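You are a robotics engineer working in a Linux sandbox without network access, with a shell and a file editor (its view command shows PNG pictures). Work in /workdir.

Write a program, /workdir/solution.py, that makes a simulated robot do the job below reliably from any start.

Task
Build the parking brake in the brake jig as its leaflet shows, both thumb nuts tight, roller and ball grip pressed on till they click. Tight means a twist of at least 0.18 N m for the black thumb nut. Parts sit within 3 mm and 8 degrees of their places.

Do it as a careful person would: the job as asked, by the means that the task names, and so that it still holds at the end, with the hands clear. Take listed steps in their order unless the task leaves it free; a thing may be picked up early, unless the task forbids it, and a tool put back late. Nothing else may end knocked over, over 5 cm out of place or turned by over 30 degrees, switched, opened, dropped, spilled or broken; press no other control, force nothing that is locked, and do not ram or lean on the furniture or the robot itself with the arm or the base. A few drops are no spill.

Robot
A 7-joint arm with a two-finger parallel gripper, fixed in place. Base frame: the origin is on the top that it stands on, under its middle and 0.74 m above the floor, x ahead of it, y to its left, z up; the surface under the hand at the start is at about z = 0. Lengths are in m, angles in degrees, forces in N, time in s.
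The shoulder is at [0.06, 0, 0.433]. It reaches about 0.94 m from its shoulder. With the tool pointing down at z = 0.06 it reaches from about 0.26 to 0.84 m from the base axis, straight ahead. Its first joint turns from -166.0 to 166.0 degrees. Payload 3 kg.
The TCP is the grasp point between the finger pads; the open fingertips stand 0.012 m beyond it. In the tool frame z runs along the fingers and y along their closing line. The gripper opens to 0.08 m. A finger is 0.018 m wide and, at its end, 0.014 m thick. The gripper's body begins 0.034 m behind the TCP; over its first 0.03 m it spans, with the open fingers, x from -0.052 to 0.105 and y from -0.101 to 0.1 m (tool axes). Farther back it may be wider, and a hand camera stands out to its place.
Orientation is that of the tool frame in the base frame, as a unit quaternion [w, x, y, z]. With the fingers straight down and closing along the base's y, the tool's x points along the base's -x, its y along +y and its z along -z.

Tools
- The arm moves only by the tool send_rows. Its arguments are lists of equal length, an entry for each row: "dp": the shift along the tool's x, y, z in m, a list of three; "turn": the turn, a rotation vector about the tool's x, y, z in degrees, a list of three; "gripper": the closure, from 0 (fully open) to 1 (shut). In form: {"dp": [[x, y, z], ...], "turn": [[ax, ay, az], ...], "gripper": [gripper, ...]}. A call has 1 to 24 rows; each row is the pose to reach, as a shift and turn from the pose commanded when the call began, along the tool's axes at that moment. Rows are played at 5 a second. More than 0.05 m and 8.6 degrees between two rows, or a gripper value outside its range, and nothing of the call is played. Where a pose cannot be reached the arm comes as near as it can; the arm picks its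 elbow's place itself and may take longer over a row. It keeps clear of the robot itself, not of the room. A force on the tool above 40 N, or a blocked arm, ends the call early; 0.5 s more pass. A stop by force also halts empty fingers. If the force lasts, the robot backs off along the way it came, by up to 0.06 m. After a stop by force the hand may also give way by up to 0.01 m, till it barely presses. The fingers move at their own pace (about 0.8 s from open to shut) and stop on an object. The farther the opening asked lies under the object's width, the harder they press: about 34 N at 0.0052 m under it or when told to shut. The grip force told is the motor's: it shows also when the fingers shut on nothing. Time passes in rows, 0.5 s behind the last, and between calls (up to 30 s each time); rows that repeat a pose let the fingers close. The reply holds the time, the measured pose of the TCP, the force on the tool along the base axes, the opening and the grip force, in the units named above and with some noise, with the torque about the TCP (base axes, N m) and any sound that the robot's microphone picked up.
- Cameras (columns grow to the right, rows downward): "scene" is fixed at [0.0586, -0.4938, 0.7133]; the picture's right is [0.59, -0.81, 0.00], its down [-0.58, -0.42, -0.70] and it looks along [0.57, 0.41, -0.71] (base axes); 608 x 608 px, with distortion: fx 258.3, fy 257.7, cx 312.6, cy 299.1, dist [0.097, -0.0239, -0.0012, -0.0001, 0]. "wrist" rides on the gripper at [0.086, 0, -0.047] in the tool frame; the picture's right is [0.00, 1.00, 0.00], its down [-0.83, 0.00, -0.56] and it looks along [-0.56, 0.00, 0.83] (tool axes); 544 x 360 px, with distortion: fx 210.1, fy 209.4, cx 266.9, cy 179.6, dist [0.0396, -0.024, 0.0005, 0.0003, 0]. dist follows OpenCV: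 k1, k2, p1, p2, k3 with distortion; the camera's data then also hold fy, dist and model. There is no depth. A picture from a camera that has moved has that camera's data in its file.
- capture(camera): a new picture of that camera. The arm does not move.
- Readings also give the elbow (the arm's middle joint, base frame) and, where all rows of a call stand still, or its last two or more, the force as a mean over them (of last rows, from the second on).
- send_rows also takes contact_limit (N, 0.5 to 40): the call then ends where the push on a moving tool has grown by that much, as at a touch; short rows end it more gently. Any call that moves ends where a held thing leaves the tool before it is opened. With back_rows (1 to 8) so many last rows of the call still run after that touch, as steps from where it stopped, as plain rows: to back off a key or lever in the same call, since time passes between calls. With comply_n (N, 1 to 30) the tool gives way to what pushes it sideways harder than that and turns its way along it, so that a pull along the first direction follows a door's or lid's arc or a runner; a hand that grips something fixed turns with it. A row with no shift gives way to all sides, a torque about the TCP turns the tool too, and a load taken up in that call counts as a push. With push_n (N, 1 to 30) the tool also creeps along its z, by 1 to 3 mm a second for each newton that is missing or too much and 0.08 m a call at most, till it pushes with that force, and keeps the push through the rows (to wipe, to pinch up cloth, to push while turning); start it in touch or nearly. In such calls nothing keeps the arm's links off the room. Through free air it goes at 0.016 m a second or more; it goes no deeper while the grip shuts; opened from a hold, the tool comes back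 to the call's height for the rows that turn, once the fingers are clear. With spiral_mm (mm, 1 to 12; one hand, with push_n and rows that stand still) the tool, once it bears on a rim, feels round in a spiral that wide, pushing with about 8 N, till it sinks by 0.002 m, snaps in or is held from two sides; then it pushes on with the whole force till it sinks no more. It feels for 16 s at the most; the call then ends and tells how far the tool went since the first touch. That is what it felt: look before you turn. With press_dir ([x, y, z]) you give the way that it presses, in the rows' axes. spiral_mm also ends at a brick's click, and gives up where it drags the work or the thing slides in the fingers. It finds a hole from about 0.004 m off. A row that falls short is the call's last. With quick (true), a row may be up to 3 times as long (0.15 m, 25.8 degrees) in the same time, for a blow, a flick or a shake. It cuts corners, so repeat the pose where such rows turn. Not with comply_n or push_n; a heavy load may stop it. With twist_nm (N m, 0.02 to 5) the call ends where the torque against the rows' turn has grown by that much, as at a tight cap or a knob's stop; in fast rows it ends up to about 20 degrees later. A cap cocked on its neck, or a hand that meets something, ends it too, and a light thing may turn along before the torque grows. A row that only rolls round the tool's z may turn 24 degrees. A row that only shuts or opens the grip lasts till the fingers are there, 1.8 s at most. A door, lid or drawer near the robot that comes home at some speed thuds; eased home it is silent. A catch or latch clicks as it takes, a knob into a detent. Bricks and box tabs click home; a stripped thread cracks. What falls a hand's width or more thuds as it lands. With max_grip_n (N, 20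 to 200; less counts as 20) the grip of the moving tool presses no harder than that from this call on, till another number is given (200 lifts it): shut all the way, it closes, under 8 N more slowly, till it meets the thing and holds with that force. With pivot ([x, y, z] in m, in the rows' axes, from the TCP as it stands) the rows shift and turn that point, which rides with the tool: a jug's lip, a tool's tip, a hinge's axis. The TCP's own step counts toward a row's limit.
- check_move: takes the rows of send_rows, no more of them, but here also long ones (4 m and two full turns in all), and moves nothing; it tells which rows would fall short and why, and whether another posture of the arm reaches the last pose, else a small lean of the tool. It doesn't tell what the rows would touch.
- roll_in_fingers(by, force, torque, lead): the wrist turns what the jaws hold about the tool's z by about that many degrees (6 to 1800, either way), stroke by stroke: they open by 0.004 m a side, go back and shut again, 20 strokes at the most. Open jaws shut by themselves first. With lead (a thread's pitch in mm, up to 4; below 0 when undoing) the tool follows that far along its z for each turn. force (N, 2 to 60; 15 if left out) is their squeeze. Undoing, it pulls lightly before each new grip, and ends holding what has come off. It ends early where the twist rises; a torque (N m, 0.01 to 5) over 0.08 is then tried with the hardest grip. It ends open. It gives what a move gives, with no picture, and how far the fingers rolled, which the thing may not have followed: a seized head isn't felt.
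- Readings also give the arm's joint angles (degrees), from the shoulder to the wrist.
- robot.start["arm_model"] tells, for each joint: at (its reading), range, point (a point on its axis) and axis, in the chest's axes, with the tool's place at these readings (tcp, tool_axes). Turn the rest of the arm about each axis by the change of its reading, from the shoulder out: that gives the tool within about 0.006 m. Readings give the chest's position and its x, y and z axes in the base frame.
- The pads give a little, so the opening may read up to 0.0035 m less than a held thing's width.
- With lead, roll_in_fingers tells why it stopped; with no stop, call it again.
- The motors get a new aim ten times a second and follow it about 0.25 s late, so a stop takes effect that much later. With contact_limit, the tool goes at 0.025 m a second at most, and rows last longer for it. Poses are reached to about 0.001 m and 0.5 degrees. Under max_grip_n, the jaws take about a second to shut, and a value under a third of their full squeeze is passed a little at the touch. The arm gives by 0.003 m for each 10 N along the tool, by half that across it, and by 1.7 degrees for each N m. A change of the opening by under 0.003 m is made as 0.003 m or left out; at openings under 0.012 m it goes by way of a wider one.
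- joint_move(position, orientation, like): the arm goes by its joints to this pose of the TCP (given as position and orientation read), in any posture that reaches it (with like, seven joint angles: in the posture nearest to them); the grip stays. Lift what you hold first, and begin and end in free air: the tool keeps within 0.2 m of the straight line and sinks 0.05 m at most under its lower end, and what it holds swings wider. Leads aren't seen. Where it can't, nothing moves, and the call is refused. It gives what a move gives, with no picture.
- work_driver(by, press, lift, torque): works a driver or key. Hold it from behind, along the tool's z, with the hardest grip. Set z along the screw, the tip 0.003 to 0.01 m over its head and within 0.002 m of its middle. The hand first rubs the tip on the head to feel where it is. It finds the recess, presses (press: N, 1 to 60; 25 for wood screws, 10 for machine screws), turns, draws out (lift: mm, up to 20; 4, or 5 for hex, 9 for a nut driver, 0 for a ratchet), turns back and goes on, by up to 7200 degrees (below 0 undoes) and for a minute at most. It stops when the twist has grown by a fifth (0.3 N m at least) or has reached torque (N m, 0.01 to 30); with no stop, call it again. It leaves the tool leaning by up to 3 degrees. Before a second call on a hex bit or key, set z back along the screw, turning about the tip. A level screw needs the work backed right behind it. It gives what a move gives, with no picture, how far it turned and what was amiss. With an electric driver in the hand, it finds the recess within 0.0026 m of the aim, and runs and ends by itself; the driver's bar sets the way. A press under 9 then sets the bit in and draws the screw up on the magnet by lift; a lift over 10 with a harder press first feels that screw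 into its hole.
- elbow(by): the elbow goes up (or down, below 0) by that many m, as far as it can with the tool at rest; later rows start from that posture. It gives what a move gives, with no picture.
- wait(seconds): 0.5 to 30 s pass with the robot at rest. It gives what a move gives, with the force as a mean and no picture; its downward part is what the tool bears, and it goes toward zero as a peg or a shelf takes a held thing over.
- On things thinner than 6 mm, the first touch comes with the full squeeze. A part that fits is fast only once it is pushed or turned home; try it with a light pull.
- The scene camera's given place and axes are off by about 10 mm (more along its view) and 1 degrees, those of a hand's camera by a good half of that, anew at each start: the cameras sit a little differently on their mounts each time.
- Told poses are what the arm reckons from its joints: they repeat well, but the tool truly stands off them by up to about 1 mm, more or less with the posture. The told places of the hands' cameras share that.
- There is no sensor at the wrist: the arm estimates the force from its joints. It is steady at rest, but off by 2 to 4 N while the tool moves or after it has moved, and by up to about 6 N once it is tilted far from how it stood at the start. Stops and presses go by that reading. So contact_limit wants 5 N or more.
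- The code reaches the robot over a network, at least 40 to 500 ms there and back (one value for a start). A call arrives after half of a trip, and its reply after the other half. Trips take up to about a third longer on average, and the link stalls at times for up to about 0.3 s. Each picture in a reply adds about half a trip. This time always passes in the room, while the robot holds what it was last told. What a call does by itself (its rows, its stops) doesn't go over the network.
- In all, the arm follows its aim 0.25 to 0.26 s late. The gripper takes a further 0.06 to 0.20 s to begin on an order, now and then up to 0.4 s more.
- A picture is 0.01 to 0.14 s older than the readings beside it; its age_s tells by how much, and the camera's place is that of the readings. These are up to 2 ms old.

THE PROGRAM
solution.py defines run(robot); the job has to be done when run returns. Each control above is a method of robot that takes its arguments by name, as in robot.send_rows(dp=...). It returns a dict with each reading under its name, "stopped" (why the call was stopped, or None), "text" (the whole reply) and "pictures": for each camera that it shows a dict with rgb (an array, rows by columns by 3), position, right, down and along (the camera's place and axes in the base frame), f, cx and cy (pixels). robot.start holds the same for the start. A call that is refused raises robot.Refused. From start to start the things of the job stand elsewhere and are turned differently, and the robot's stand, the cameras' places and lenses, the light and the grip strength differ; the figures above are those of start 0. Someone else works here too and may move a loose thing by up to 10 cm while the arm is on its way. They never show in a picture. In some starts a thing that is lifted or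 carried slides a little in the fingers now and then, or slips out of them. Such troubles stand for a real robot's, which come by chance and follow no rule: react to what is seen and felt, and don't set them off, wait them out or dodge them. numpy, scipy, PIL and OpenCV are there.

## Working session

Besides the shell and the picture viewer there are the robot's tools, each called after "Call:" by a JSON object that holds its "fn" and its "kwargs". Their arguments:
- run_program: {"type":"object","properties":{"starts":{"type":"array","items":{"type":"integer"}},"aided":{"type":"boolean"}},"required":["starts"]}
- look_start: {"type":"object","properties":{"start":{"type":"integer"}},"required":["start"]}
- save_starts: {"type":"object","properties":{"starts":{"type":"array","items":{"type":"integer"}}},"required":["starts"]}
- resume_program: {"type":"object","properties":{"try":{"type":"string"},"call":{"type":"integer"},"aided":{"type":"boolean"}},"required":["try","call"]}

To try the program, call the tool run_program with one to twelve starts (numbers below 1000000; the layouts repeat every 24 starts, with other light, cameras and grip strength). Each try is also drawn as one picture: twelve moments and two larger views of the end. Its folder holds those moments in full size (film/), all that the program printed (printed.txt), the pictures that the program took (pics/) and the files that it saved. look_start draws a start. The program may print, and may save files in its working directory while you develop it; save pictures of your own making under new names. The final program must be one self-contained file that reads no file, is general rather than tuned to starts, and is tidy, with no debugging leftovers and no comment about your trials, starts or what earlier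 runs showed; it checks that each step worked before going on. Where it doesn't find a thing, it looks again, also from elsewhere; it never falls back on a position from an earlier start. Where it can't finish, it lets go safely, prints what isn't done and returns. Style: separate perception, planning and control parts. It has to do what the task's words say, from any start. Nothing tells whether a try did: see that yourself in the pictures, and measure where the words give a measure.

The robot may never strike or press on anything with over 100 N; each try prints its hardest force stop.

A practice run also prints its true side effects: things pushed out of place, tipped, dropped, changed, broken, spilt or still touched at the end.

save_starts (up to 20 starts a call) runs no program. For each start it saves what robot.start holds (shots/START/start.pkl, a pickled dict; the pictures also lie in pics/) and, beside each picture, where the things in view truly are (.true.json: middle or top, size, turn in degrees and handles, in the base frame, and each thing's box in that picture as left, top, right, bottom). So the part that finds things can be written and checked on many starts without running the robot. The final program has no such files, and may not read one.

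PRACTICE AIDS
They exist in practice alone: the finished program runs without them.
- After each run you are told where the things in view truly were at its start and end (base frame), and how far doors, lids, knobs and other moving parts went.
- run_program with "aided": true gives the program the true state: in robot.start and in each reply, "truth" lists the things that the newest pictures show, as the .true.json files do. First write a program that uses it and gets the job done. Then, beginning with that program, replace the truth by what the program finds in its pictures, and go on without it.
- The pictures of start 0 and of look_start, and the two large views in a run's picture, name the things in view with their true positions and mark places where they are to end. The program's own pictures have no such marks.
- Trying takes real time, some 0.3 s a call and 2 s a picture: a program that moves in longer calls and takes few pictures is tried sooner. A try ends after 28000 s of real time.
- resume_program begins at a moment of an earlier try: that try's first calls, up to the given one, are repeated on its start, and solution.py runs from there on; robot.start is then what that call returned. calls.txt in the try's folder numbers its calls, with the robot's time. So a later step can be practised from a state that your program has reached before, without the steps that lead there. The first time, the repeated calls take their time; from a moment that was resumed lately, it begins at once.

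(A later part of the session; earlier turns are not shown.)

Call:
{"fn": "run_program", "kwargs": {"starts": [24,25,26,27,28,29,30,31,32,33,34,35], "aided": true}}

```text
start 24: the program ran to its end; ended at 31 s after 22 calls; force stops 0; side effects: none; picture: runs/009_start24/film.png
truly, at the start (base frame, m): studded brake mount middle [0.484, 0.183, 0.035], turned -57.0 degrees; flanged bronze bush middle [0.389, 0.17, 0.007], turned 21.0 degrees; white nylon collar middle [0.207, -0.09, 0.024], turned -134.0 degrees; flanged bronze bush middle [0.404, 0.047, 0.021], turned -63.0 degrees; white nylon collar middle [0.246, -0.128, 0.024], turned -134.0 degrees; long blue brake lever middle [0.621, -0.039, 0.018], turned 77.0 degrees; silver shoe arm middle [0.513, 0.039, 0.033], turned -166.0 degrees; orange toggle link middle [0.136, -0.16, 0.022], turned -134.0 degrees; grey brake cover middle [0.186, -0.209, 0.021], turned -134.0 degrees; black thumb nut middle [0.351, -0.091, 0.022], turned 147.0 degrees; black thumb nut middle [0.108, -0.291, 0.008], turned 74.0 degrees; red ball grip middle [0.405, -0.202, 0.015], turned -130.0 degrees; fluted shoe roller middle [0.328, -0.009, 0.025], turned -125.0 degrees; brake leaflet middle [0.661, -0.277, 0.133], turned -137.0 degrees; second brake kitting board middle [0.221, -0.202, 0.012], turned -134.0 degrees
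truly, at the end (base frame, m): studded brake mount middle [0.484, 0.183, 0.035], turned -57.0 degrees; flanged bronze bush middle [0.389, 0.17, 0.007], turned 21.0 degrees; white nylon collar middle [0.207, -0.09, 0.024], turned -134.0 degrees; flanged bronze bush middle [0.404, 0.047, 0.021], turned -63.0 degrees; white nylon collar middle [0.246, -0.128, 0.024], turned -134.0 degrees; long blue brake lever middle [0.621, -0.039, 0.018], turned 77.0 degrees; silver shoe arm middle [0.513, 0.039, 0.033], turned -166.0 degrees; orange toggle link middle [0.136, -0.16, 0.022], turned -134.0 degrees; grey brake cover middle [0.186, -0.209, 0.021], turned -134.0 degrees; black thumb nut middle [0.351, -0.091, 0.022], turned 147.0 degrees; black thumb nut middle [0.108, -0.291, 0.008], turned 74.0 degrees; red ball grip middle [0.405, -0.202, 0.015], turned -130.0 degrees; fluted shoe roller middle [0.328, -0.009, 0.025], turned -125.0 degrees; second brake kitting board middle [0.221, -0.202, 0.012], turned -134.0 degrees; gold axle spacer middle [0.028, -0.389, 0.022], turned -135.0 degrees; blue-sealed bearing middle [0.078, -0.438, 0.022], turned -135.0 degrees

start 25: the program ran to its end; ended at 32 s after 22 calls; force stops 0; side effects: none; picture: runs/009_start25/film.png
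truly, at the start (base frame, m): studded brake mount middle [0.568, 0.365, 0.035], turned 30.0 degrees; flanged bronze bush middle [0.469, 0.202, 0.017], turned -137.0 degrees; white nylon collar middle [0.243, -0.051, 0.024], turned -135.0 degrees; flanged bronze bush middle [0.466, 0.334, 0.017], turned 12.0 degrees; white nylon collar middle [0.282, -0.09, 0.024], turned -135.0 degrees; long blue brake lever middle [0.546, 0.112, 0.018], turned -51.0 degrees; silver shoe arm middle [0.612, 0.229, 0.04], turned 50.0 degrees; orange toggle link middle [0.171, -0.12, 0.022], turned -135.0 degrees; grey brake cover middle [0.221, -0.17, 0.021], turned -135.0 degrees; black thumb nut middle [0.171, -0.255, 0.008], turned 150.0 degrees; black thumb nut middle [0.333, -0.196, 0.018], turned -122.0 degrees; red ball grip middle [0.112, -0.266, 0.015], turned 12.0 degrees; fluted shoe roller middle [0.384, -0.011, 0.025], turned -76.0 degrees; first brake kitting board middle [0.528, 0.291, 0.012], turned -156.0 degrees; brake leaflet middle [0.61, -0.208, 0.133], turned -137.0 degrees
truly, at the end (base frame, m): studded brake mount middle [0.568, 0.365, 0.035], turned 30.0 degrees; flanged bronze bush middle [0.469, 0.202, 0.017], turned -137.0 degrees; white nylon collar middle [0.243, -0.051, 0.024], turned -135.0 degrees; flanged bronze bush middle [0.466, 0.334, 0.017], turned 12.0 degrees; white nylon collar middle [0.282, -0.09, 0.024], turned -135.0 degrees; long blue brake lever middle [0.546, 0.112, 0.018], turned -51.0 degrees; silver shoe arm middle [0.612, 0.229, 0.04], turned 50.0 degrees; orange toggle link middle [0.171, -0.12, 0.022], turned -135.0 degrees; grey brake cover middle [0.221, -0.17, 0.021], turned -135.0 degrees; black thumb nut middle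 [0.171, -0.255, 0.008], turned 150.0 degrees; black thumb nut middle [0.333, -0.196, 0.018], turned -122.0 degrees; red ball grip middle [0.112, -0.266, 0.015], turned 12.0 degrees; fluted shoe roller middle [0.384, -0.011, 0.025], turned -76.0 degrees; second brake kitting board middle [0.256, -0.163, 0.012], turned -135.0 degrees; gold axle spacer middle [0.064, -0.354, 0.022], turned -135.0 degrees; blue-sealed bearing middle [0.113, -0.403, 0.022], turned -135.0 degrees

start 26: the program ran to its end; ended at 33 s after 22 calls; force stops 0; side effects: none; picture: runs/009_start26/film.png
truly, at the start (base frame, m): studded brake mount middle [0.264, 0.155, 0.03], turned 172.0 degrees; flanged bronze bush middle [0.524, -0.152, 0.021], turned 175.0 degrees; white nylon collar middle [0.495, -0.273, 0.024], turned -77.0 degrees; flanged bronze bush middle [0.582, -0.097, 0.021], turned 38.0 degrees; white nylon collar middle [0.548, -0.261, 0.024], turned -77.0 degrees; long blue brake lever middle [0.406, -0.103, 0.026], turned 90.0 degrees; silver shoe arm middle [0.369, 0.214, 0.04], turned 147.0 degrees; orange toggle link middle [0.516, -0.371, 0.022], turned -77.0 degrees; grey brake cover middle [0.584, -0.355, 0.021], turned -77.0 degrees; black thumb nut middle [0.488, -0.039, 0.022], turned 26.0 degrees; black thumb nut middle [0.79, -0.114, 0.008], turned -69.0 degrees; red ball grip middle [0.668, -0.259, 0.025], turned -30.0 degrees; fluted shoe roller middle [0.596, -0.283, 0.021], turned 116.0 degrees; second brake kitting board middle [0.596, -0.321, 0.012], turned -77.0 degrees
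truly, at the end (base frame, m): studded brake mount middle [0.264, 0.155, 0.03], turned 172.0 degrees; flanged bronze bush middle [0.524, -0.152, 0.021], turned 175.0 degrees; white nylon collar middle [0.495, -0.273, 0.024], turned -77.0 degrees; flanged bronze bush middle [0.582, -0.097, 0.021], turned 38.0 degrees; white nylon collar middle [0.548, -0.261, 0.024], turned -77.0 degrees; long blue brake lever middle [0.406, -0.103, 0.026], turned 90.0 degrees; silver shoe arm middle [0.369, 0.214, 0.04], turned 147.0 degrees; orange toggle link middle [0.516, -0.371, 0.022], turned -77.0 degrees; grey brake cover middle [0.584, -0.355, 0.021], turned -77.0 degrees; black thumb nut middle [0.488, -0.039, 0.022], turned 26.0 degrees; black thumb nut middle [0.79, -0.114, 0.008], turned -69.0 degrees; red ball grip middle [0.668, -0.259, 0.025], turned -30.0 degrees; fluted shoe roller middle [0.596, -0.283, 0.021], turned 116.0 degrees; second brake kitting board middle [0.596, -0.321, 0.012], turned -77.0 degrees; gold axle spacer middle [0.849, -0.431, 0.022], turned -45.0 degrees; blue-sealed bearing middle [0.898, -0.382, 0.022], turned -45.0 degrees

start 27: the program ran to its end; ended at 29 s after 22 calls; force stops 0; side effects: none; picture: runs/009_start27/film.png
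truly, at the start (base frame, m): studded brake mount middle [0.219, 0.279, 0.035], turned -85.0 degrees; flanged bronze bush middle [0.494, 0.191, 0.021], turned -90.0 degrees; white nylon collar middle [0.645, 0.155, 0.024], turned 5.0 degrees; flanged bronze bush middle [0.418, 0.243, 0.021], turned 18.0 degrees; white nylon collar middle [0.641, 0.21, 0.024], turned 5.0 degrees; long blue brake lever middle [0.333, 0.324, 0.022], turned 100.0 degrees; silver shoe arm middle [0.352, 0.051, 0.01], turned -178.0 degrees; orange toggle link middle [0.745, 0.162, 0.022], turned 5.0 degrees; grey brake cover middle [0.739, 0.232, 0.021], turned 5.0 degrees; black thumb nut middle [0.404, 0.423, 0.008], turned -15.0 degrees; black thumb nut middle [0.789, 0.292, 0.018], turned 92.0 degrees; red ball grip middle [0.5, 0.247, 0.029], turned 148.0 degrees; fluted shoe roller middle [0.661, 0.266, 0.021], turned 16.0 degrees; brake leaflet middle [0.477, 0.586, 0.133], turned -4.0 degrees; first brake kitting board middle [0.257, 0.198, 0.012], turned 7.0 degrees; second brake kitting board middle [0.707, 0.249, 0.012], turned 5.0 degrees
truly, at the end (base frame, m): studded brake mount middle [0.219, 0.279, 0.035], turned -85.0 degrees; flanged bronze bush middle [0.494, 0.191, 0.021], turned -90.0 degrees; white nylon collar middle [0.645, 0.155, 0.024], turned 5.0 degrees; flanged bronze bush middle [0.418, 0.243, 0.021], turned 18.0 degrees; white nylon collar middle [0.641, 0.21, 0.024], turned 5.0 degrees; long blue brake lever middle [0.333, 0.324, 0.022], turned 100.0 degrees; silver shoe arm middle [0.352, 0.051, 0.01], turned -178.0 degrees; orange toggle link middle [0.745, 0.162, 0.022], turned 5.0 degrees; grey brake cover middle [0.739, 0.232, 0.021], turned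 5.0 degrees; black thumb nut middle [0.404, 0.423, 0.008], turned -15.0 degrees; black thumb nut middle [0.789, 0.292, 0.018], turned 92.0 degrees; red ball grip middle [0.5, 0.247, 0.029], turned 148.0 degrees; fluted shoe roller middle [0.661, 0.266, 0.021], turned 16.0 degrees; second brake kitting board middle [0.707, 0.249, 0.012], turned 5.0 degrees; gold axle spacer middle [0.955, 0.245, 0.022], turned 0.0 degrees; blue-sealed bearing middle [0.955, 0.315, 0.022], turned 0.0 degrees

start 28: the program ran to its end; ended at 37 s after 22 calls; force stops 0; side effects: none; picture: runs/009_start28/film.png
truly, at the start (base frame, m): studded brake mount middle [0.666, 0.244, 0.032], turned 83.0 degrees; flanged bronze bush middle [0.629, 0.141, 0.017], turned -123.0 degrees; white nylon collar middle [0.235, -0.058, 0.024], turned -135.0 degrees; flanged bronze bush middle [0.444, 0.246, 0.007], turned -9.0 degrees; white nylon collar middle [0.274, -0.097, 0.024], turned -135.0 degrees; long blue brake lever middle [0.448, -0.103, 0.012], turned -132.0 degrees; silver shoe arm middle [0.537, -0.039, 0.031], turned -65.0 degrees; orange toggle link middle [0.163, -0.127, 0.022], turned -135.0 degrees; grey brake cover middle [0.212, -0.177, 0.021], turned -135.0 degrees; black thumb nut middle [0.12, -0.212, 0.008], turned 168.0 degrees; black thumb nut middle [0.394, -0.055, 0.022], turned 78.0 degrees; red ball grip middle [0.288, -0.257, 0.025], turned -150.0 degrees; fluted shoe roller middle [0.388, -0.278, 0.011], turned 105.0 degrees; brake leaflet middle [0.624, -0.261, 0.133], turned -133.0 degrees; second brake kitting board middle [0.247, -0.17, 0.012], turned -135.0 degrees; blue-sealed bearing middle [0.113, -0.403, 0.022], turned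 -135.0 degrees
truly, at the end (base frame, m): studded brake mount middle [0.666, 0.244, 0.032], turned 83.0 degrees; flanged bronze bush middle [0.629, 0.141, 0.017], turned -123.0 degrees; white nylon collar middle [0.235, -0.058, 0.024], turned -135.0 degrees; flanged bronze bush middle [0.444, 0.246, 0.007], turned -9.0 degrees; white nylon collar middle [0.274, -0.097, 0.024], turned -135.0 degrees; long blue brake lever middle [0.448, -0.103, 0.012], turned -132.0 degrees; silver shoe arm middle [0.537, -0.039, 0.031], turned -65.0 degrees; orange toggle link middle [0.163, -0.127, 0.022], turned -135.0 degrees; grey brake cover middle [0.212, -0.177, 0.021], turned -135.0 degrees; black thumb nut middle [0.12, -0.212, 0.008], turned 168.0 degrees; black thumb nut middle [0.394, -0.055, 0.022], turned 78.0 degrees; red ball grip middle [0.288, -0.257, 0.025], turned -150.0 degrees; fluted shoe roller middle [0.388, -0.278, 0.011], turned 105.0 degrees; second brake kitting board middle [0.247, -0.17, 0.012], turned -135.0 degrees; gold axle spacer middle [0.064, -0.354, 0.022], turned -135.0 degrees; blue-sealed bearing middle [0.113, -0.403, 0.022], turned -135.0 degrees

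start 29: the program ran to its end; ended at 39 s after 20 calls; force stops 0; side effects: none; picture: runs/009_start29/film.png
truly, at the start (base frame, m): studded brake mount middle [0.269, 0.283, 0.033], turned 146.0 degrees; flanged bronze bush middle [0.202, -0.127, 0.021], turned 3.0 degrees; white nylon collar middle [0.144, -0.277, 0.024], turned -108.0 degrees; flanged bronze bush middle [0.3, 0.084, 0.017], turned 69.0 degrees; white nylon collar middle [0.196, -0.294, 0.024], turned -108.0 degrees; long blue brake lever middle [0.415, 0.012, 0.012], turned -162.0 degrees; silver shoe arm middle [0.259, -0.095, 0.037], turned 65.0 degrees; orange toggle link middle [0.111, -0.372, 0.022], turned -108.0 degrees; grey brake cover middle [0.178, -0.393, 0.021], turned -108.0 degrees; black thumb nut middle [0.393, -0.466, 0.008], turned -35.0 degrees; black thumb nut middle [0.441, -0.331, 0.008], turned -80.0 degrees; red ball grip middle [0.237, -0.357, 0.025], turned 137.0 degrees; fluted shoe roller middle [0.421, -0.093, 0.011], turned -115.0 degrees; blue-sealed bearing middle [0.365, -0.605, 0.022], turned -90.0 degrees; gold axle spacer middle [0.295, -0.605, 0.022], turned -90.0 degrees; second brake kitting board middle [0.206, -0.371, 0.012], turned -108.0 degrees
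truly, at the end (base frame, m): studded brake mount middle [0.269, 0.283, 0.033], turned 146.0 degrees; flanged bronze bush middle [0.202, -0.127, 0.021], turned 3.0 degrees; white nylon collar middle [0.144, -0.277, 0.024], turned -108.0 degrees; flanged bronze bush middle [0.3, 0.084, 0.017], turned 69.0 degrees; white nylon collar middle [0.196, -0.294, 0.024], turned -108.0 degrees; long blue brake lever middle [0.415, 0.012, 0.012], turned -162.0 degrees; silver shoe arm middle [0.259, -0.095, 0.037], turned 65.0 degrees; orange toggle link middle [0.111, -0.372, 0.022], turned -108.0 degrees; grey brake cover middle [0.178, -0.393, 0.021], turned -108.0 degrees; black thumb nut middle [0.393, -0.466, 0.008], turned -35.0 degrees; black thumb nut middle [0.441, -0.331, 0.008], turned -80.0 degrees; red ball grip middle [0.237, -0.357, 0.025], turned 137.0 degrees; fluted shoe roller middle [0.421, -0.093, 0.011], turned -115.0 degrees; second brake kitting board middle [0.206, -0.371, 0.012], turned -108.0 degrees; gold axle spacer middle [0.295, -0.605, 0.022], turned -90.0 degrees; blue-sealed bearing middle [0.365, -0.605, 0.022], turned -90.0 degrees

start 30: the program ran to its end; ended at 28 s after 22 calls; force stops 0; side effects: none; picture: runs/009_start30/film.png
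truly, at the start (base frame, m): studded brake mount middle [0.242, 0.087, 0.025], turned -35.0 degrees; flanged bronze bush middle [0.307, 0.378, 0.007], turned 66.0 degrees; white nylon collar middle [0.546, 0.205, 0.024], turned 0.0 degrees; flanged bronze bush middle [0.445, 0.241, 0.021], turned -39.0 degrees; white nylon collar middle [0.546, 0.26, 0.024], turned 0.0 degrees; long blue brake lever middle [0.112, 0.359, 0.026], turned 76.0 degrees; silver shoe arm middle [0.276, 0.453, 0.023], turned -16.0 degrees; orange toggle link middle [0.646, 0.203, 0.022], turned 0.0 degrees; grey brake cover middle [0.646, 0.273, 0.021], turned 0.0 degrees; black thumb nut middle [0.772, 0.344, 0.008], turned 29.0 degrees; black thumb nut middle [0.399, 0.409, 0.008], turned 38.0 degrees; red ball grip middle [0.456, 0.457, 0.015], turned -69.0 degrees; fluted shoe roller middle [0.351, 0.306, 0.025], turned -129.0 degrees; second brake kitting board middle [0.616, 0.293, 0.012], turned 0.0 degrees
truly, at the end (base frame, m): studded brake mount middle [0.242, 0.087, 0.025], turned -35.0 degrees; flanged bronze bush middle [0.307, 0.378, 0.007], turned 66.0 degrees; white nylon collar middle [0.546, 0.205, 0.024], turned 0.0 degrees; flanged bronze bush middle [0.445, 0.241, 0.021], turned -39.0 degrees; white nylon collar middle [0.546, 0.26, 0.024], turned 0.0 degrees; long blue brake lever middle [0.112, 0.359, 0.026], turned 76.0 degrees; silver shoe arm middle [0.276, 0.453, 0.023], turned -16.0 degrees; orange toggle link middle [0.646, 0.203, 0.022], turned 0.0 degrees; grey brake cover middle [0.646, 0.273, 0.021], turned 0.0 degrees; black thumb nut middle [0.772, 0.344, 0.008], turned 29.0 degrees; black thumb nut middle [0.399, 0.409, 0.008], turned 38.0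 degrees; red ball grip middle [0.456, 0.457, 0.015], turned -69.0 degrees; fluted shoe roller middle [0.351, 0.306, 0.025], turned -129.0 degrees; second brake kitting board middle [0.616, 0.293, 0.012], turned 0.0 degrees; gold axle spacer middle [0.905, 0.295, 0.022], turned 0.0 degrees; blue-sealed bearing middle [0.905, 0.365, 0.022], turned 0.0 degrees

start 31: the program ran to its end; ended at 32 s after 22 calls; force stops 0; side effects: none; picture: runs/009_start31/film.png
truly, at the start (base frame, m): studded brake mount middle [0.097, 0.372, 0.025], turned -25.0 degrees; flanged bronze bush middle [0.417, 0.569, 0.007], turned 111.0 degrees; white nylon collar middle [0.197, 0.147, 0.024], turned -88.0 degrees; flanged bronze bush middle [0.453, 0.484, 0.007], turned -109.0 degrees; white nylon collar middle [0.252, 0.149, 0.024], turned -88.0 degrees; long blue brake lever middle [0.336, 0.544, 0.03], turned 70.0 degrees; silver shoe arm middle [0.268, 0.374, 0.037], turned -59.0 degrees; orange toggle link middle [0.199, 0.047, 0.022], turned -88.0 degrees; grey brake cover middle [0.269, 0.05, 0.021], turned -88.0 degrees; black thumb nut middle [0.328, -0.029, 0.013], turned -175.0 degrees; black thumb nut middle [0.482, 0.377, 0.008], turned -177.0 degrees; red ball grip middle [0.309, -0.093, 0.015], turned 21.0 degrees; fluted shoe roller middle [0.327, 0.239, 0.025], turned 105.0 degrees; first brake kitting board middle [0.29, 0.515, 0.012], turned -88.0 degrees; second brake kitting board middle [0.288, 0.081, 0.012], turned -88.0 degrees
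truly, at the end (base frame, m): studded brake mount middle [0.097, 0.372, 0.025], turned -25.0 degrees; flanged bronze bush middle [0.417, 0.569, 0.007], turned 111.0 degrees; white nylon collar middle [0.197, 0.147, 0.024], turned -88.0 degrees; flanged bronze bush middle [0.453, 0.484, 0.007], turned -109.0 degrees; white nylon collar middle [0.252, 0.149, 0.024], turned -88.0 degrees; long blue brake lever middle [0.336, 0.544, 0.03], turned 70.0 degrees; silver shoe arm middle [0.268, 0.374, 0.037], turned -59.0 degrees; orange toggle link middle [0.199, 0.047, 0.022], turned -88.0 degrees; grey brake cover middle [0.269, 0.05, 0.021], turned -88.0 degrees; black thumb nut middle [0.328, -0.029, 0.013], turned -175.0 degrees; black thumb nut middle [0.482, 0.377, 0.008], turned -177.0 degrees; red ball grip middle [0.309, -0.093, 0.015], turned 21.0 degrees; fluted shoe roller middle [0.327, 0.239, 0.025], turned 105.0 degrees; second brake kitting board middle [0.288, 0.081, 0.012], turned -88.0 degrees; blue-sealed bearing middle [0.365, -0.205, 0.022], turned -90.0 degrees; gold axle spacer middle [0.295, -0.205, 0.022], turned -90.0 degrees

start 32: the program ran to its end; ended at 39 s after 22 calls; force stops 0; side effects: none; picture: runs/009_start32/film.png
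truly, at the start (base frame, m): studded brake mount middle [0.482, 0.299, 0.025], turned -145.0 degrees; flanged bronze bush middle [0.35, 0.215, 0.007], turned -137.0 degrees; white nylon collar middle [0.67, -0.054, 0.024], turned 12.0 degrees; flanged bronze bush middle [0.318, 0.01, 0.007], turned -59.0 degrees; white nylon collar middle [0.658, 0.0, 0.024], turned 12.0 degrees; long blue brake lever middle [0.249, 0.326, 0.012], turned -164.0 degrees; silver shoe arm middle [0.358, 0.084, 0.036], turned 50.0 degrees; orange toggle link middle [0.768, -0.036, 0.022], turned 12.0 degrees; grey brake cover middle [0.753, 0.033, 0.021], turned 12.0 degrees; black thumb nut middle [0.48, 0.134, 0.022], turned 7.0 degrees; black thumb nut middle [0.579, 0.263, 0.008], turned 15.0 degrees; red ball grip middle [0.836, 0.103, 0.017], turned 163.0 degrees; fluted shoe roller middle [0.411, 0.153, 0.025], turned 172.0 degrees; brake leaflet middle [0.446, 0.496, 0.133], turned -5.0 degrees; first brake kitting board middle [0.245, 0.145, 0.012], turned 0.0 degrees
truly, at the end (base frame, m): studded brake mount middle [0.482, 0.299, 0.025], turned -145.0 degrees; flanged bronze bush middle [0.35, 0.215, 0.007], turned -137.0 degrees; white nylon collar middle [0.67, -0.054, 0.024], turned 12.0 degrees; flanged bronze bush middle [0.318, 0.01, 0.007], turned -59.0 degrees; white nylon collar middle [0.658, 0.0, 0.024], turned 12.0 degrees; long blue brake lever middle [0.249, 0.326, 0.012], turned -164.0 degrees; silver shoe arm middle [0.358, 0.084, 0.036], turned 50.0 degrees; orange toggle link middle [0.768, -0.036, 0.022], turned 12.0 degrees; grey brake cover middle [0.753, 0.033, 0.021], turned 12.0 degrees; black thumb nut middle [0.48, 0.134, 0.022], turned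 7.0 degrees; black thumb nut middle [0.579, 0.263, 0.008], turned 15.0 degrees; red ball grip middle [0.836, 0.103, 0.017], turned 163.0 degrees; fluted shoe roller middle [0.411, 0.153, 0.025], turned 172.0 degrees; second brake kitting board middle [0.72, 0.046, 0.012], turned 12.0 degrees; gold axle spacer middle [0.955, 0.145, 0.022], turned 0.0 degrees; blue-sealed bearing middle [0.955, 0.215, 0.022], turned 0.0 degrees

start 33: the program ran to its end; ended at 34 s after 22 calls; force stops 0; side effects: none; picture: runs/009_start33/film.png
truly, at the start (base frame, m): studded brake mount middle [0.092, 0.51, 0.025], turned 18.0 degrees; flanged bronze bush middle [0.366, 0.477, 0.017], turned -107.0 degrees; white nylon collar middle [0.172, 0.064, 0.024], turned -82.0 degrees; flanged bronze bush middle [0.25, 0.259, 0.021], turned 74.0 degrees; white nylon collar middle [0.226, 0.072, 0.024], turned -82.0 degrees; long blue brake lever middle [0.46, 0.504, 0.017], turned -57.0 degrees; silver shoe arm middle [0.299, 0.358, 0.037], turned 108.0 degrees; orange toggle link middle [0.184, -0.036, 0.022], turned -82.0 degrees; grey brake cover middle [0.254, -0.026, 0.021], turned -82.0 degrees; black thumb nut middle [0.451, 0.265, 0.008], turned 51.0 degrees; black thumb nut middle [0.321, 0.233, 0.022], turned -178.0 degrees; red ball grip middle [0.313, 0.099, 0.025], turned -76.0 degrees; fluted shoe roller middle [0.123, 0.312, 0.011], turned 15.0 degrees; first brake kitting board middle [0.304, 0.534, 0.012], turned -93.0 degrees; brake leaflet middle [0.648, 0.334, 0.133], turned -85.0 degrees
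truly, at the end (base frame, m): studded brake mount middle [0.092, 0.51, 0.025], turned 18.0 degrees; flanged bronze bush middle [0.366, 0.477, 0.017], turned -107.0 degrees; white nylon collar middle [0.172, 0.064, 0.024], turned -82.0 degrees; flanged bronze bush middle [0.25, 0.259, 0.021], turned 74.0 degrees; white nylon collar middle [0.226, 0.072, 0.024], turned -82.0 degrees; long blue brake lever middle [0.46, 0.504, 0.017], turned -57.0 degrees; silver shoe arm middle [0.299, 0.358, 0.037], turned 108.0 degrees; orange toggle link middle [0.184, -0.036, 0.022], turned -82.0 degrees; grey brake cover middle [0.254, -0.026, 0.021], turned -82.0 degrees; black thumb nut middle [0.451, 0.265, 0.008], turned 51.0 degrees; black thumb nut middle [0.321, 0.233, 0.022], turned -178.0 degrees; red ball grip middle [0.313, 0.099, 0.025], turned -76.0 degrees; fluted shoe roller middle [0.123, 0.312, 0.011], turned 15.0 degrees; second brake kitting board middle [0.269, 0.007, 0.012], turned -82.0 degrees; blue-sealed bearing middle [0.365, -0.205, 0.022], turned -90.0 degrees; gold axle spacer middle [0.295, -0.205, 0.022], turned -90.0 degrees

start 34: the program ran to its end; ended at 33 s after 22 calls; force stops 0; side effects: none; picture: runs/009_start34/film.png
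truly, at the start (base frame, m): studded brake mount middle [0.44, 0.321, 0.031], turned -36.0 degrees; flanged bronze bush middle [0.398, -0.023, 0.021], turned 102.0 degrees; white nylon collar middle [0.185, -0.08, 0.024], turned -129.0 degrees; flanged bronze bush middle [0.445, -0.174, 0.007], turned -48.0 degrees; white nylon collar middle [0.227, -0.115, 0.024], turned -129.0 degrees; long blue brake lever middle [0.523, 0.12, 0.022], turned -42.0 degrees; silver shoe arm middle [0.381, 0.112, 0.027], turned -49.0 degrees; orange toggle link middle [0.12, -0.157, 0.022], turned -129.0 degrees; grey brake cover middle [0.175, -0.201, 0.021], turned -129.0 degrees; black thumb nut middle [0.287, 0.075, 0.008], turned -59.0 degrees; black thumb nut middle [0.348, -0.007, 0.022], turned -113.0 degrees; red ball grip middle [0.189, -0.343, 0.015], turned -61.0 degrees; fluted shoe roller middle [0.501, -0.165, 0.011], turned -67.0 degrees; first brake kitting board middle [0.461, 0.163, 0.012], turned -143.0 degrees
truly, at the end (base frame, m): studded brake mount middle [0.44, 0.321, 0.031], turned -36.0 degrees; flanged bronze bush middle [0.398, -0.023, 0.021], turned 102.0 degrees; white nylon collar middle [0.185, -0.08, 0.024], turned -129.0 degrees; flanged bronze bush middle [0.445, -0.174, 0.007], turned -48.0 degrees; white nylon collar middle [0.227, -0.115, 0.024], turned -129.0 degrees; long blue brake lever middle [0.523, 0.12, 0.022], turned -42.0 degrees; silver shoe arm middle [0.381, 0.112, 0.027], turned -49.0 degrees; orange toggle link middle [0.12, -0.157, 0.022], turned -129.0 degrees; grey brake cover middle [0.175, -0.201, 0.021], turned -129.0 degrees; black thumb nut middle [0.287, 0.075, 0.008], turned -59.0 degrees; black thumb nut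 middle [0.348, -0.007, 0.022], turned -113.0 degrees; red ball grip middle [0.189, -0.343, 0.015], turned -61.0 degrees; fluted shoe roller middle [0.501, -0.165, 0.011], turned -67.0 degrees; second brake kitting board middle [0.209, -0.19, 0.012], turned -129.0 degrees; gold axle spacer middle [0.028, -0.389, 0.022], turned -135.0 degrees; blue-sealed bearing middle [0.078, -0.438, 0.022], turned -135.0 degrees

start 35: the program ran to its end; ended at 28 s after 22 calls; force stops 0; side effects: none; picture: runs/009_start35/film.png
truly, at the start (base frame, m): studded brake mount middle [0.446, 0.342, 0.025], turned 155.0 degrees; flanged bronze bush middle [0.487, 0.168, 0.021], turned 144.0 degrees; white nylon collar middle [0.575, 0.107, 0.024], turned 0.0 degrees; flanged bronze bush middle [0.377, 0.165, 0.021], turned -80.0 degrees; white nylon collar middle [0.575, 0.162, 0.024], turned 0.0 degrees; long blue brake lever middle [0.211, 0.38, 0.012], turned 120.0 degrees; silver shoe arm middle [0.344, 0.08, 0.033], turned 106.0 degrees; orange toggle link middle [0.675, 0.105, 0.022], turned 0.0 degrees; grey brake cover middle [0.675, 0.175, 0.021], turned 0.0 degrees; black thumb nut middle [0.763, 0.174, 0.008], turned 2.0 degrees; black thumb nut middle [0.671, 0.291, 0.018], turned 119.0 degrees; red ball grip middle [0.62, 0.366, 0.017], turned -167.0 degrees; fluted shoe roller middle [0.451, 0.233, 0.025], turned 12.0 degrees; second brake kitting board middle [0.645, 0.195, 0.012], turned 0.0 degrees; gold axle spacer middle [0.905, 0.195, 0.022], turned 0.0 degrees
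truly, at the end (base frame, m): studded brake mount middle [0.446, 0.342, 0.025], turned 155.0 degrees; flanged bronze bush middle [0.487, 0.168, 0.021], turned 144.0 degrees; white nylon collar middle [0.575, 0.107, 0.024], turned 0.0 degrees; flanged bronze bush middle [0.377, 0.165, 0.021], turned -80.0 degrees; white nylon collar middle [0.575, 0.162, 0.024], turned 0.0 degrees; long blue brake lever middle [0.211, 0.38, 0.012], turned 120.0 degrees; silver shoe arm middle [0.344, 0.08, 0.033], turned 106.0 degrees; orange toggle link middle [0.675, 0.105, 0.022], turned 0.0 degrees; grey brake cover middle [0.675, 0.175, 0.021], turned 0.0 degrees; black thumb nut middle [0.763, 0.174, 0.008], turned 2.0 degrees; black thumb nut middle [0.671, 0.291, 0.018], turned 119.0 degrees; red ball grip middle [0.62, 0.366, 0.017], turned -167.0 degrees; fluted shoe roller middle [0.451, 0.233, 0.025], turned 12.0 degrees; second brake kitting board middle [0.645, 0.195, 0.012], turned 0.0 degrees; gold axle spacer middle [0.905, 0.195, 0.022], turned 0.0 degrees; blue-sealed bearing middle [0.905, 0.265, 0.022], turned 0.0 degrees
```

```bash
ls /workdir/runs
```

```text
002_start1
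004_start1
005_start1
006_start6
007_start8
008_start14
009_start24
009_start25
009_start26
009_start27
009_start28
009_start29
009_start30
009_start31
009_start32
009_start33
009_start34
009_start35
```

```bash
cd /workdir && ls -la . src dev runs
```

```text
.:
total 56
drwxr-xr-x  8 agent agent  4096 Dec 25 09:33 .
drwxr-xr-x 22 root  root   4096 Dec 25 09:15 ..
drwxr-xr-x  3 agent agent  4096 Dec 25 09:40 dev
drwxr-xr-x  2 agent agent  4096 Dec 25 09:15 pics
drwxr-xr-x 20 agent agent  4096 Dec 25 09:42 runs
drwxr-xr-x 26 agent agent  4096 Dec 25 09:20 shots
-rw-r--r--  1 agent agent 17509 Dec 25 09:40 solution.py
drwxr-xr-x  2 agent agent  4096 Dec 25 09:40 src
drwxr-xr-x  3 agent agent  4096 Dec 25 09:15 start0

dev:
total 76
drwxr-xr-x 3 agent agent 4096 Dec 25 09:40 .
drwxr-xr-x 8 agent agent 4096 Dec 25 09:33 ..
-rw-r--r-- 1 agent agent 1479 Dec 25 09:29 e1.py
-rw-r--r-- 1 agent agent 1272 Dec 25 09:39 e2.py
-rw-r--r-- 1 agent agent 2428 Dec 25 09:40 e3.py
-rw-r--r-- 1 agent agent 9393 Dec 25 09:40 fit0.py
-rw-r--r-- 1 agent agent 1511 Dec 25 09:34 jig.pkl
-rw-r--r-- 1 agent agent 1511 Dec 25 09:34 jig2.pkl
-rw-r--r-- 1 agent agent 2072 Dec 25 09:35 jig3.pkl
-rw-r--r-- 1 agent agent 1955 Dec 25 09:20 lib0.py
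-rw-r--r-- 1 agent agent 1666 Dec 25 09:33 m1.py
-rw-r--r-- 1 agent agent 1357 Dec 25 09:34 m2.py
-rw-r--r-- 1 agent agent  687 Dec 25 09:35 m3.py
-rw-r--r-- 1 agent agent 3865 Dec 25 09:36 m4.py
-rw-r--r-- 1 agent agent  601 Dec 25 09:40 m5.py
-rw-r--r-- 1 agent agent  553 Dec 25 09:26 util.py
drwxr-xr-x 2 agent agent 4096 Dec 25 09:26 v

runs:
total 80
drwxr-xr-x 20 agent agent 4096 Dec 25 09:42 .
drwxr-xr-x  8 agent agent 4096 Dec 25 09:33 ..
drwxr-xr-x  3 agent agent 4096 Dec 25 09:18 002_start1
drwxr-xr-x  4 agent agent 4096 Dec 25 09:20 004_start1
drwxr-xr-x  4 agent agent 4096 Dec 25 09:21 005_start1
drwxr-xr-x  4 agent agent 4096 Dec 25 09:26 006_start6
drwxr-xr-x  4 agent agent 4096 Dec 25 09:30 007_start8
drwxr-xr-x  4 agent agent 4096 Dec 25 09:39 008_start14
drwxr-xr-x  4 agent agent 4096 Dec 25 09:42 009_start24
drwxr-xr-x  4 agent agent 4096 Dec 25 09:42 009_start25
drwxr-xr-x  4 agent agent 4096 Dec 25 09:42 009_start26
drwxr-xr-x  4 agent agent 4096 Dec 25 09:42 009_start27
drwxr-xr-x  4 agent agent 4096 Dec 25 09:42 009_start28
drwxr-xr-x  4 agent agent 4096 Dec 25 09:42 009_start29
drwxr-xr-x  4 agent agent 4096 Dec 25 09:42 009_start30
drwxr-xr-x  4 agent agent 4096 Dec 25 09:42 009_start31
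drwxr-xr-x  4 agent agent 4096 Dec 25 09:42 009_start32
drwxr-xr-x  4 agent agent 4096 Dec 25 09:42 009_start33
drwxr-xr-x  4 agent agent 4096 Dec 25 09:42 009_start34
drwxr-xr-x  4 agent agent 4096 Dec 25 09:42 009_start35

src:
total 32
drwxr-xr-x 2 agent agent 4096 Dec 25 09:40 .
drwxr-xr-x 8 agent agent 4096 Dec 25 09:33 ..
-rw-r--r-- 1 agent agent 9669 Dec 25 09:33 a_geometry.py
-rw-r--r-- 1 agent agent  941 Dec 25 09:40 b_shapes.py
-rw-r--r-- 1 agent agent 5412 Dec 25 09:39 d_kinematics.py
```

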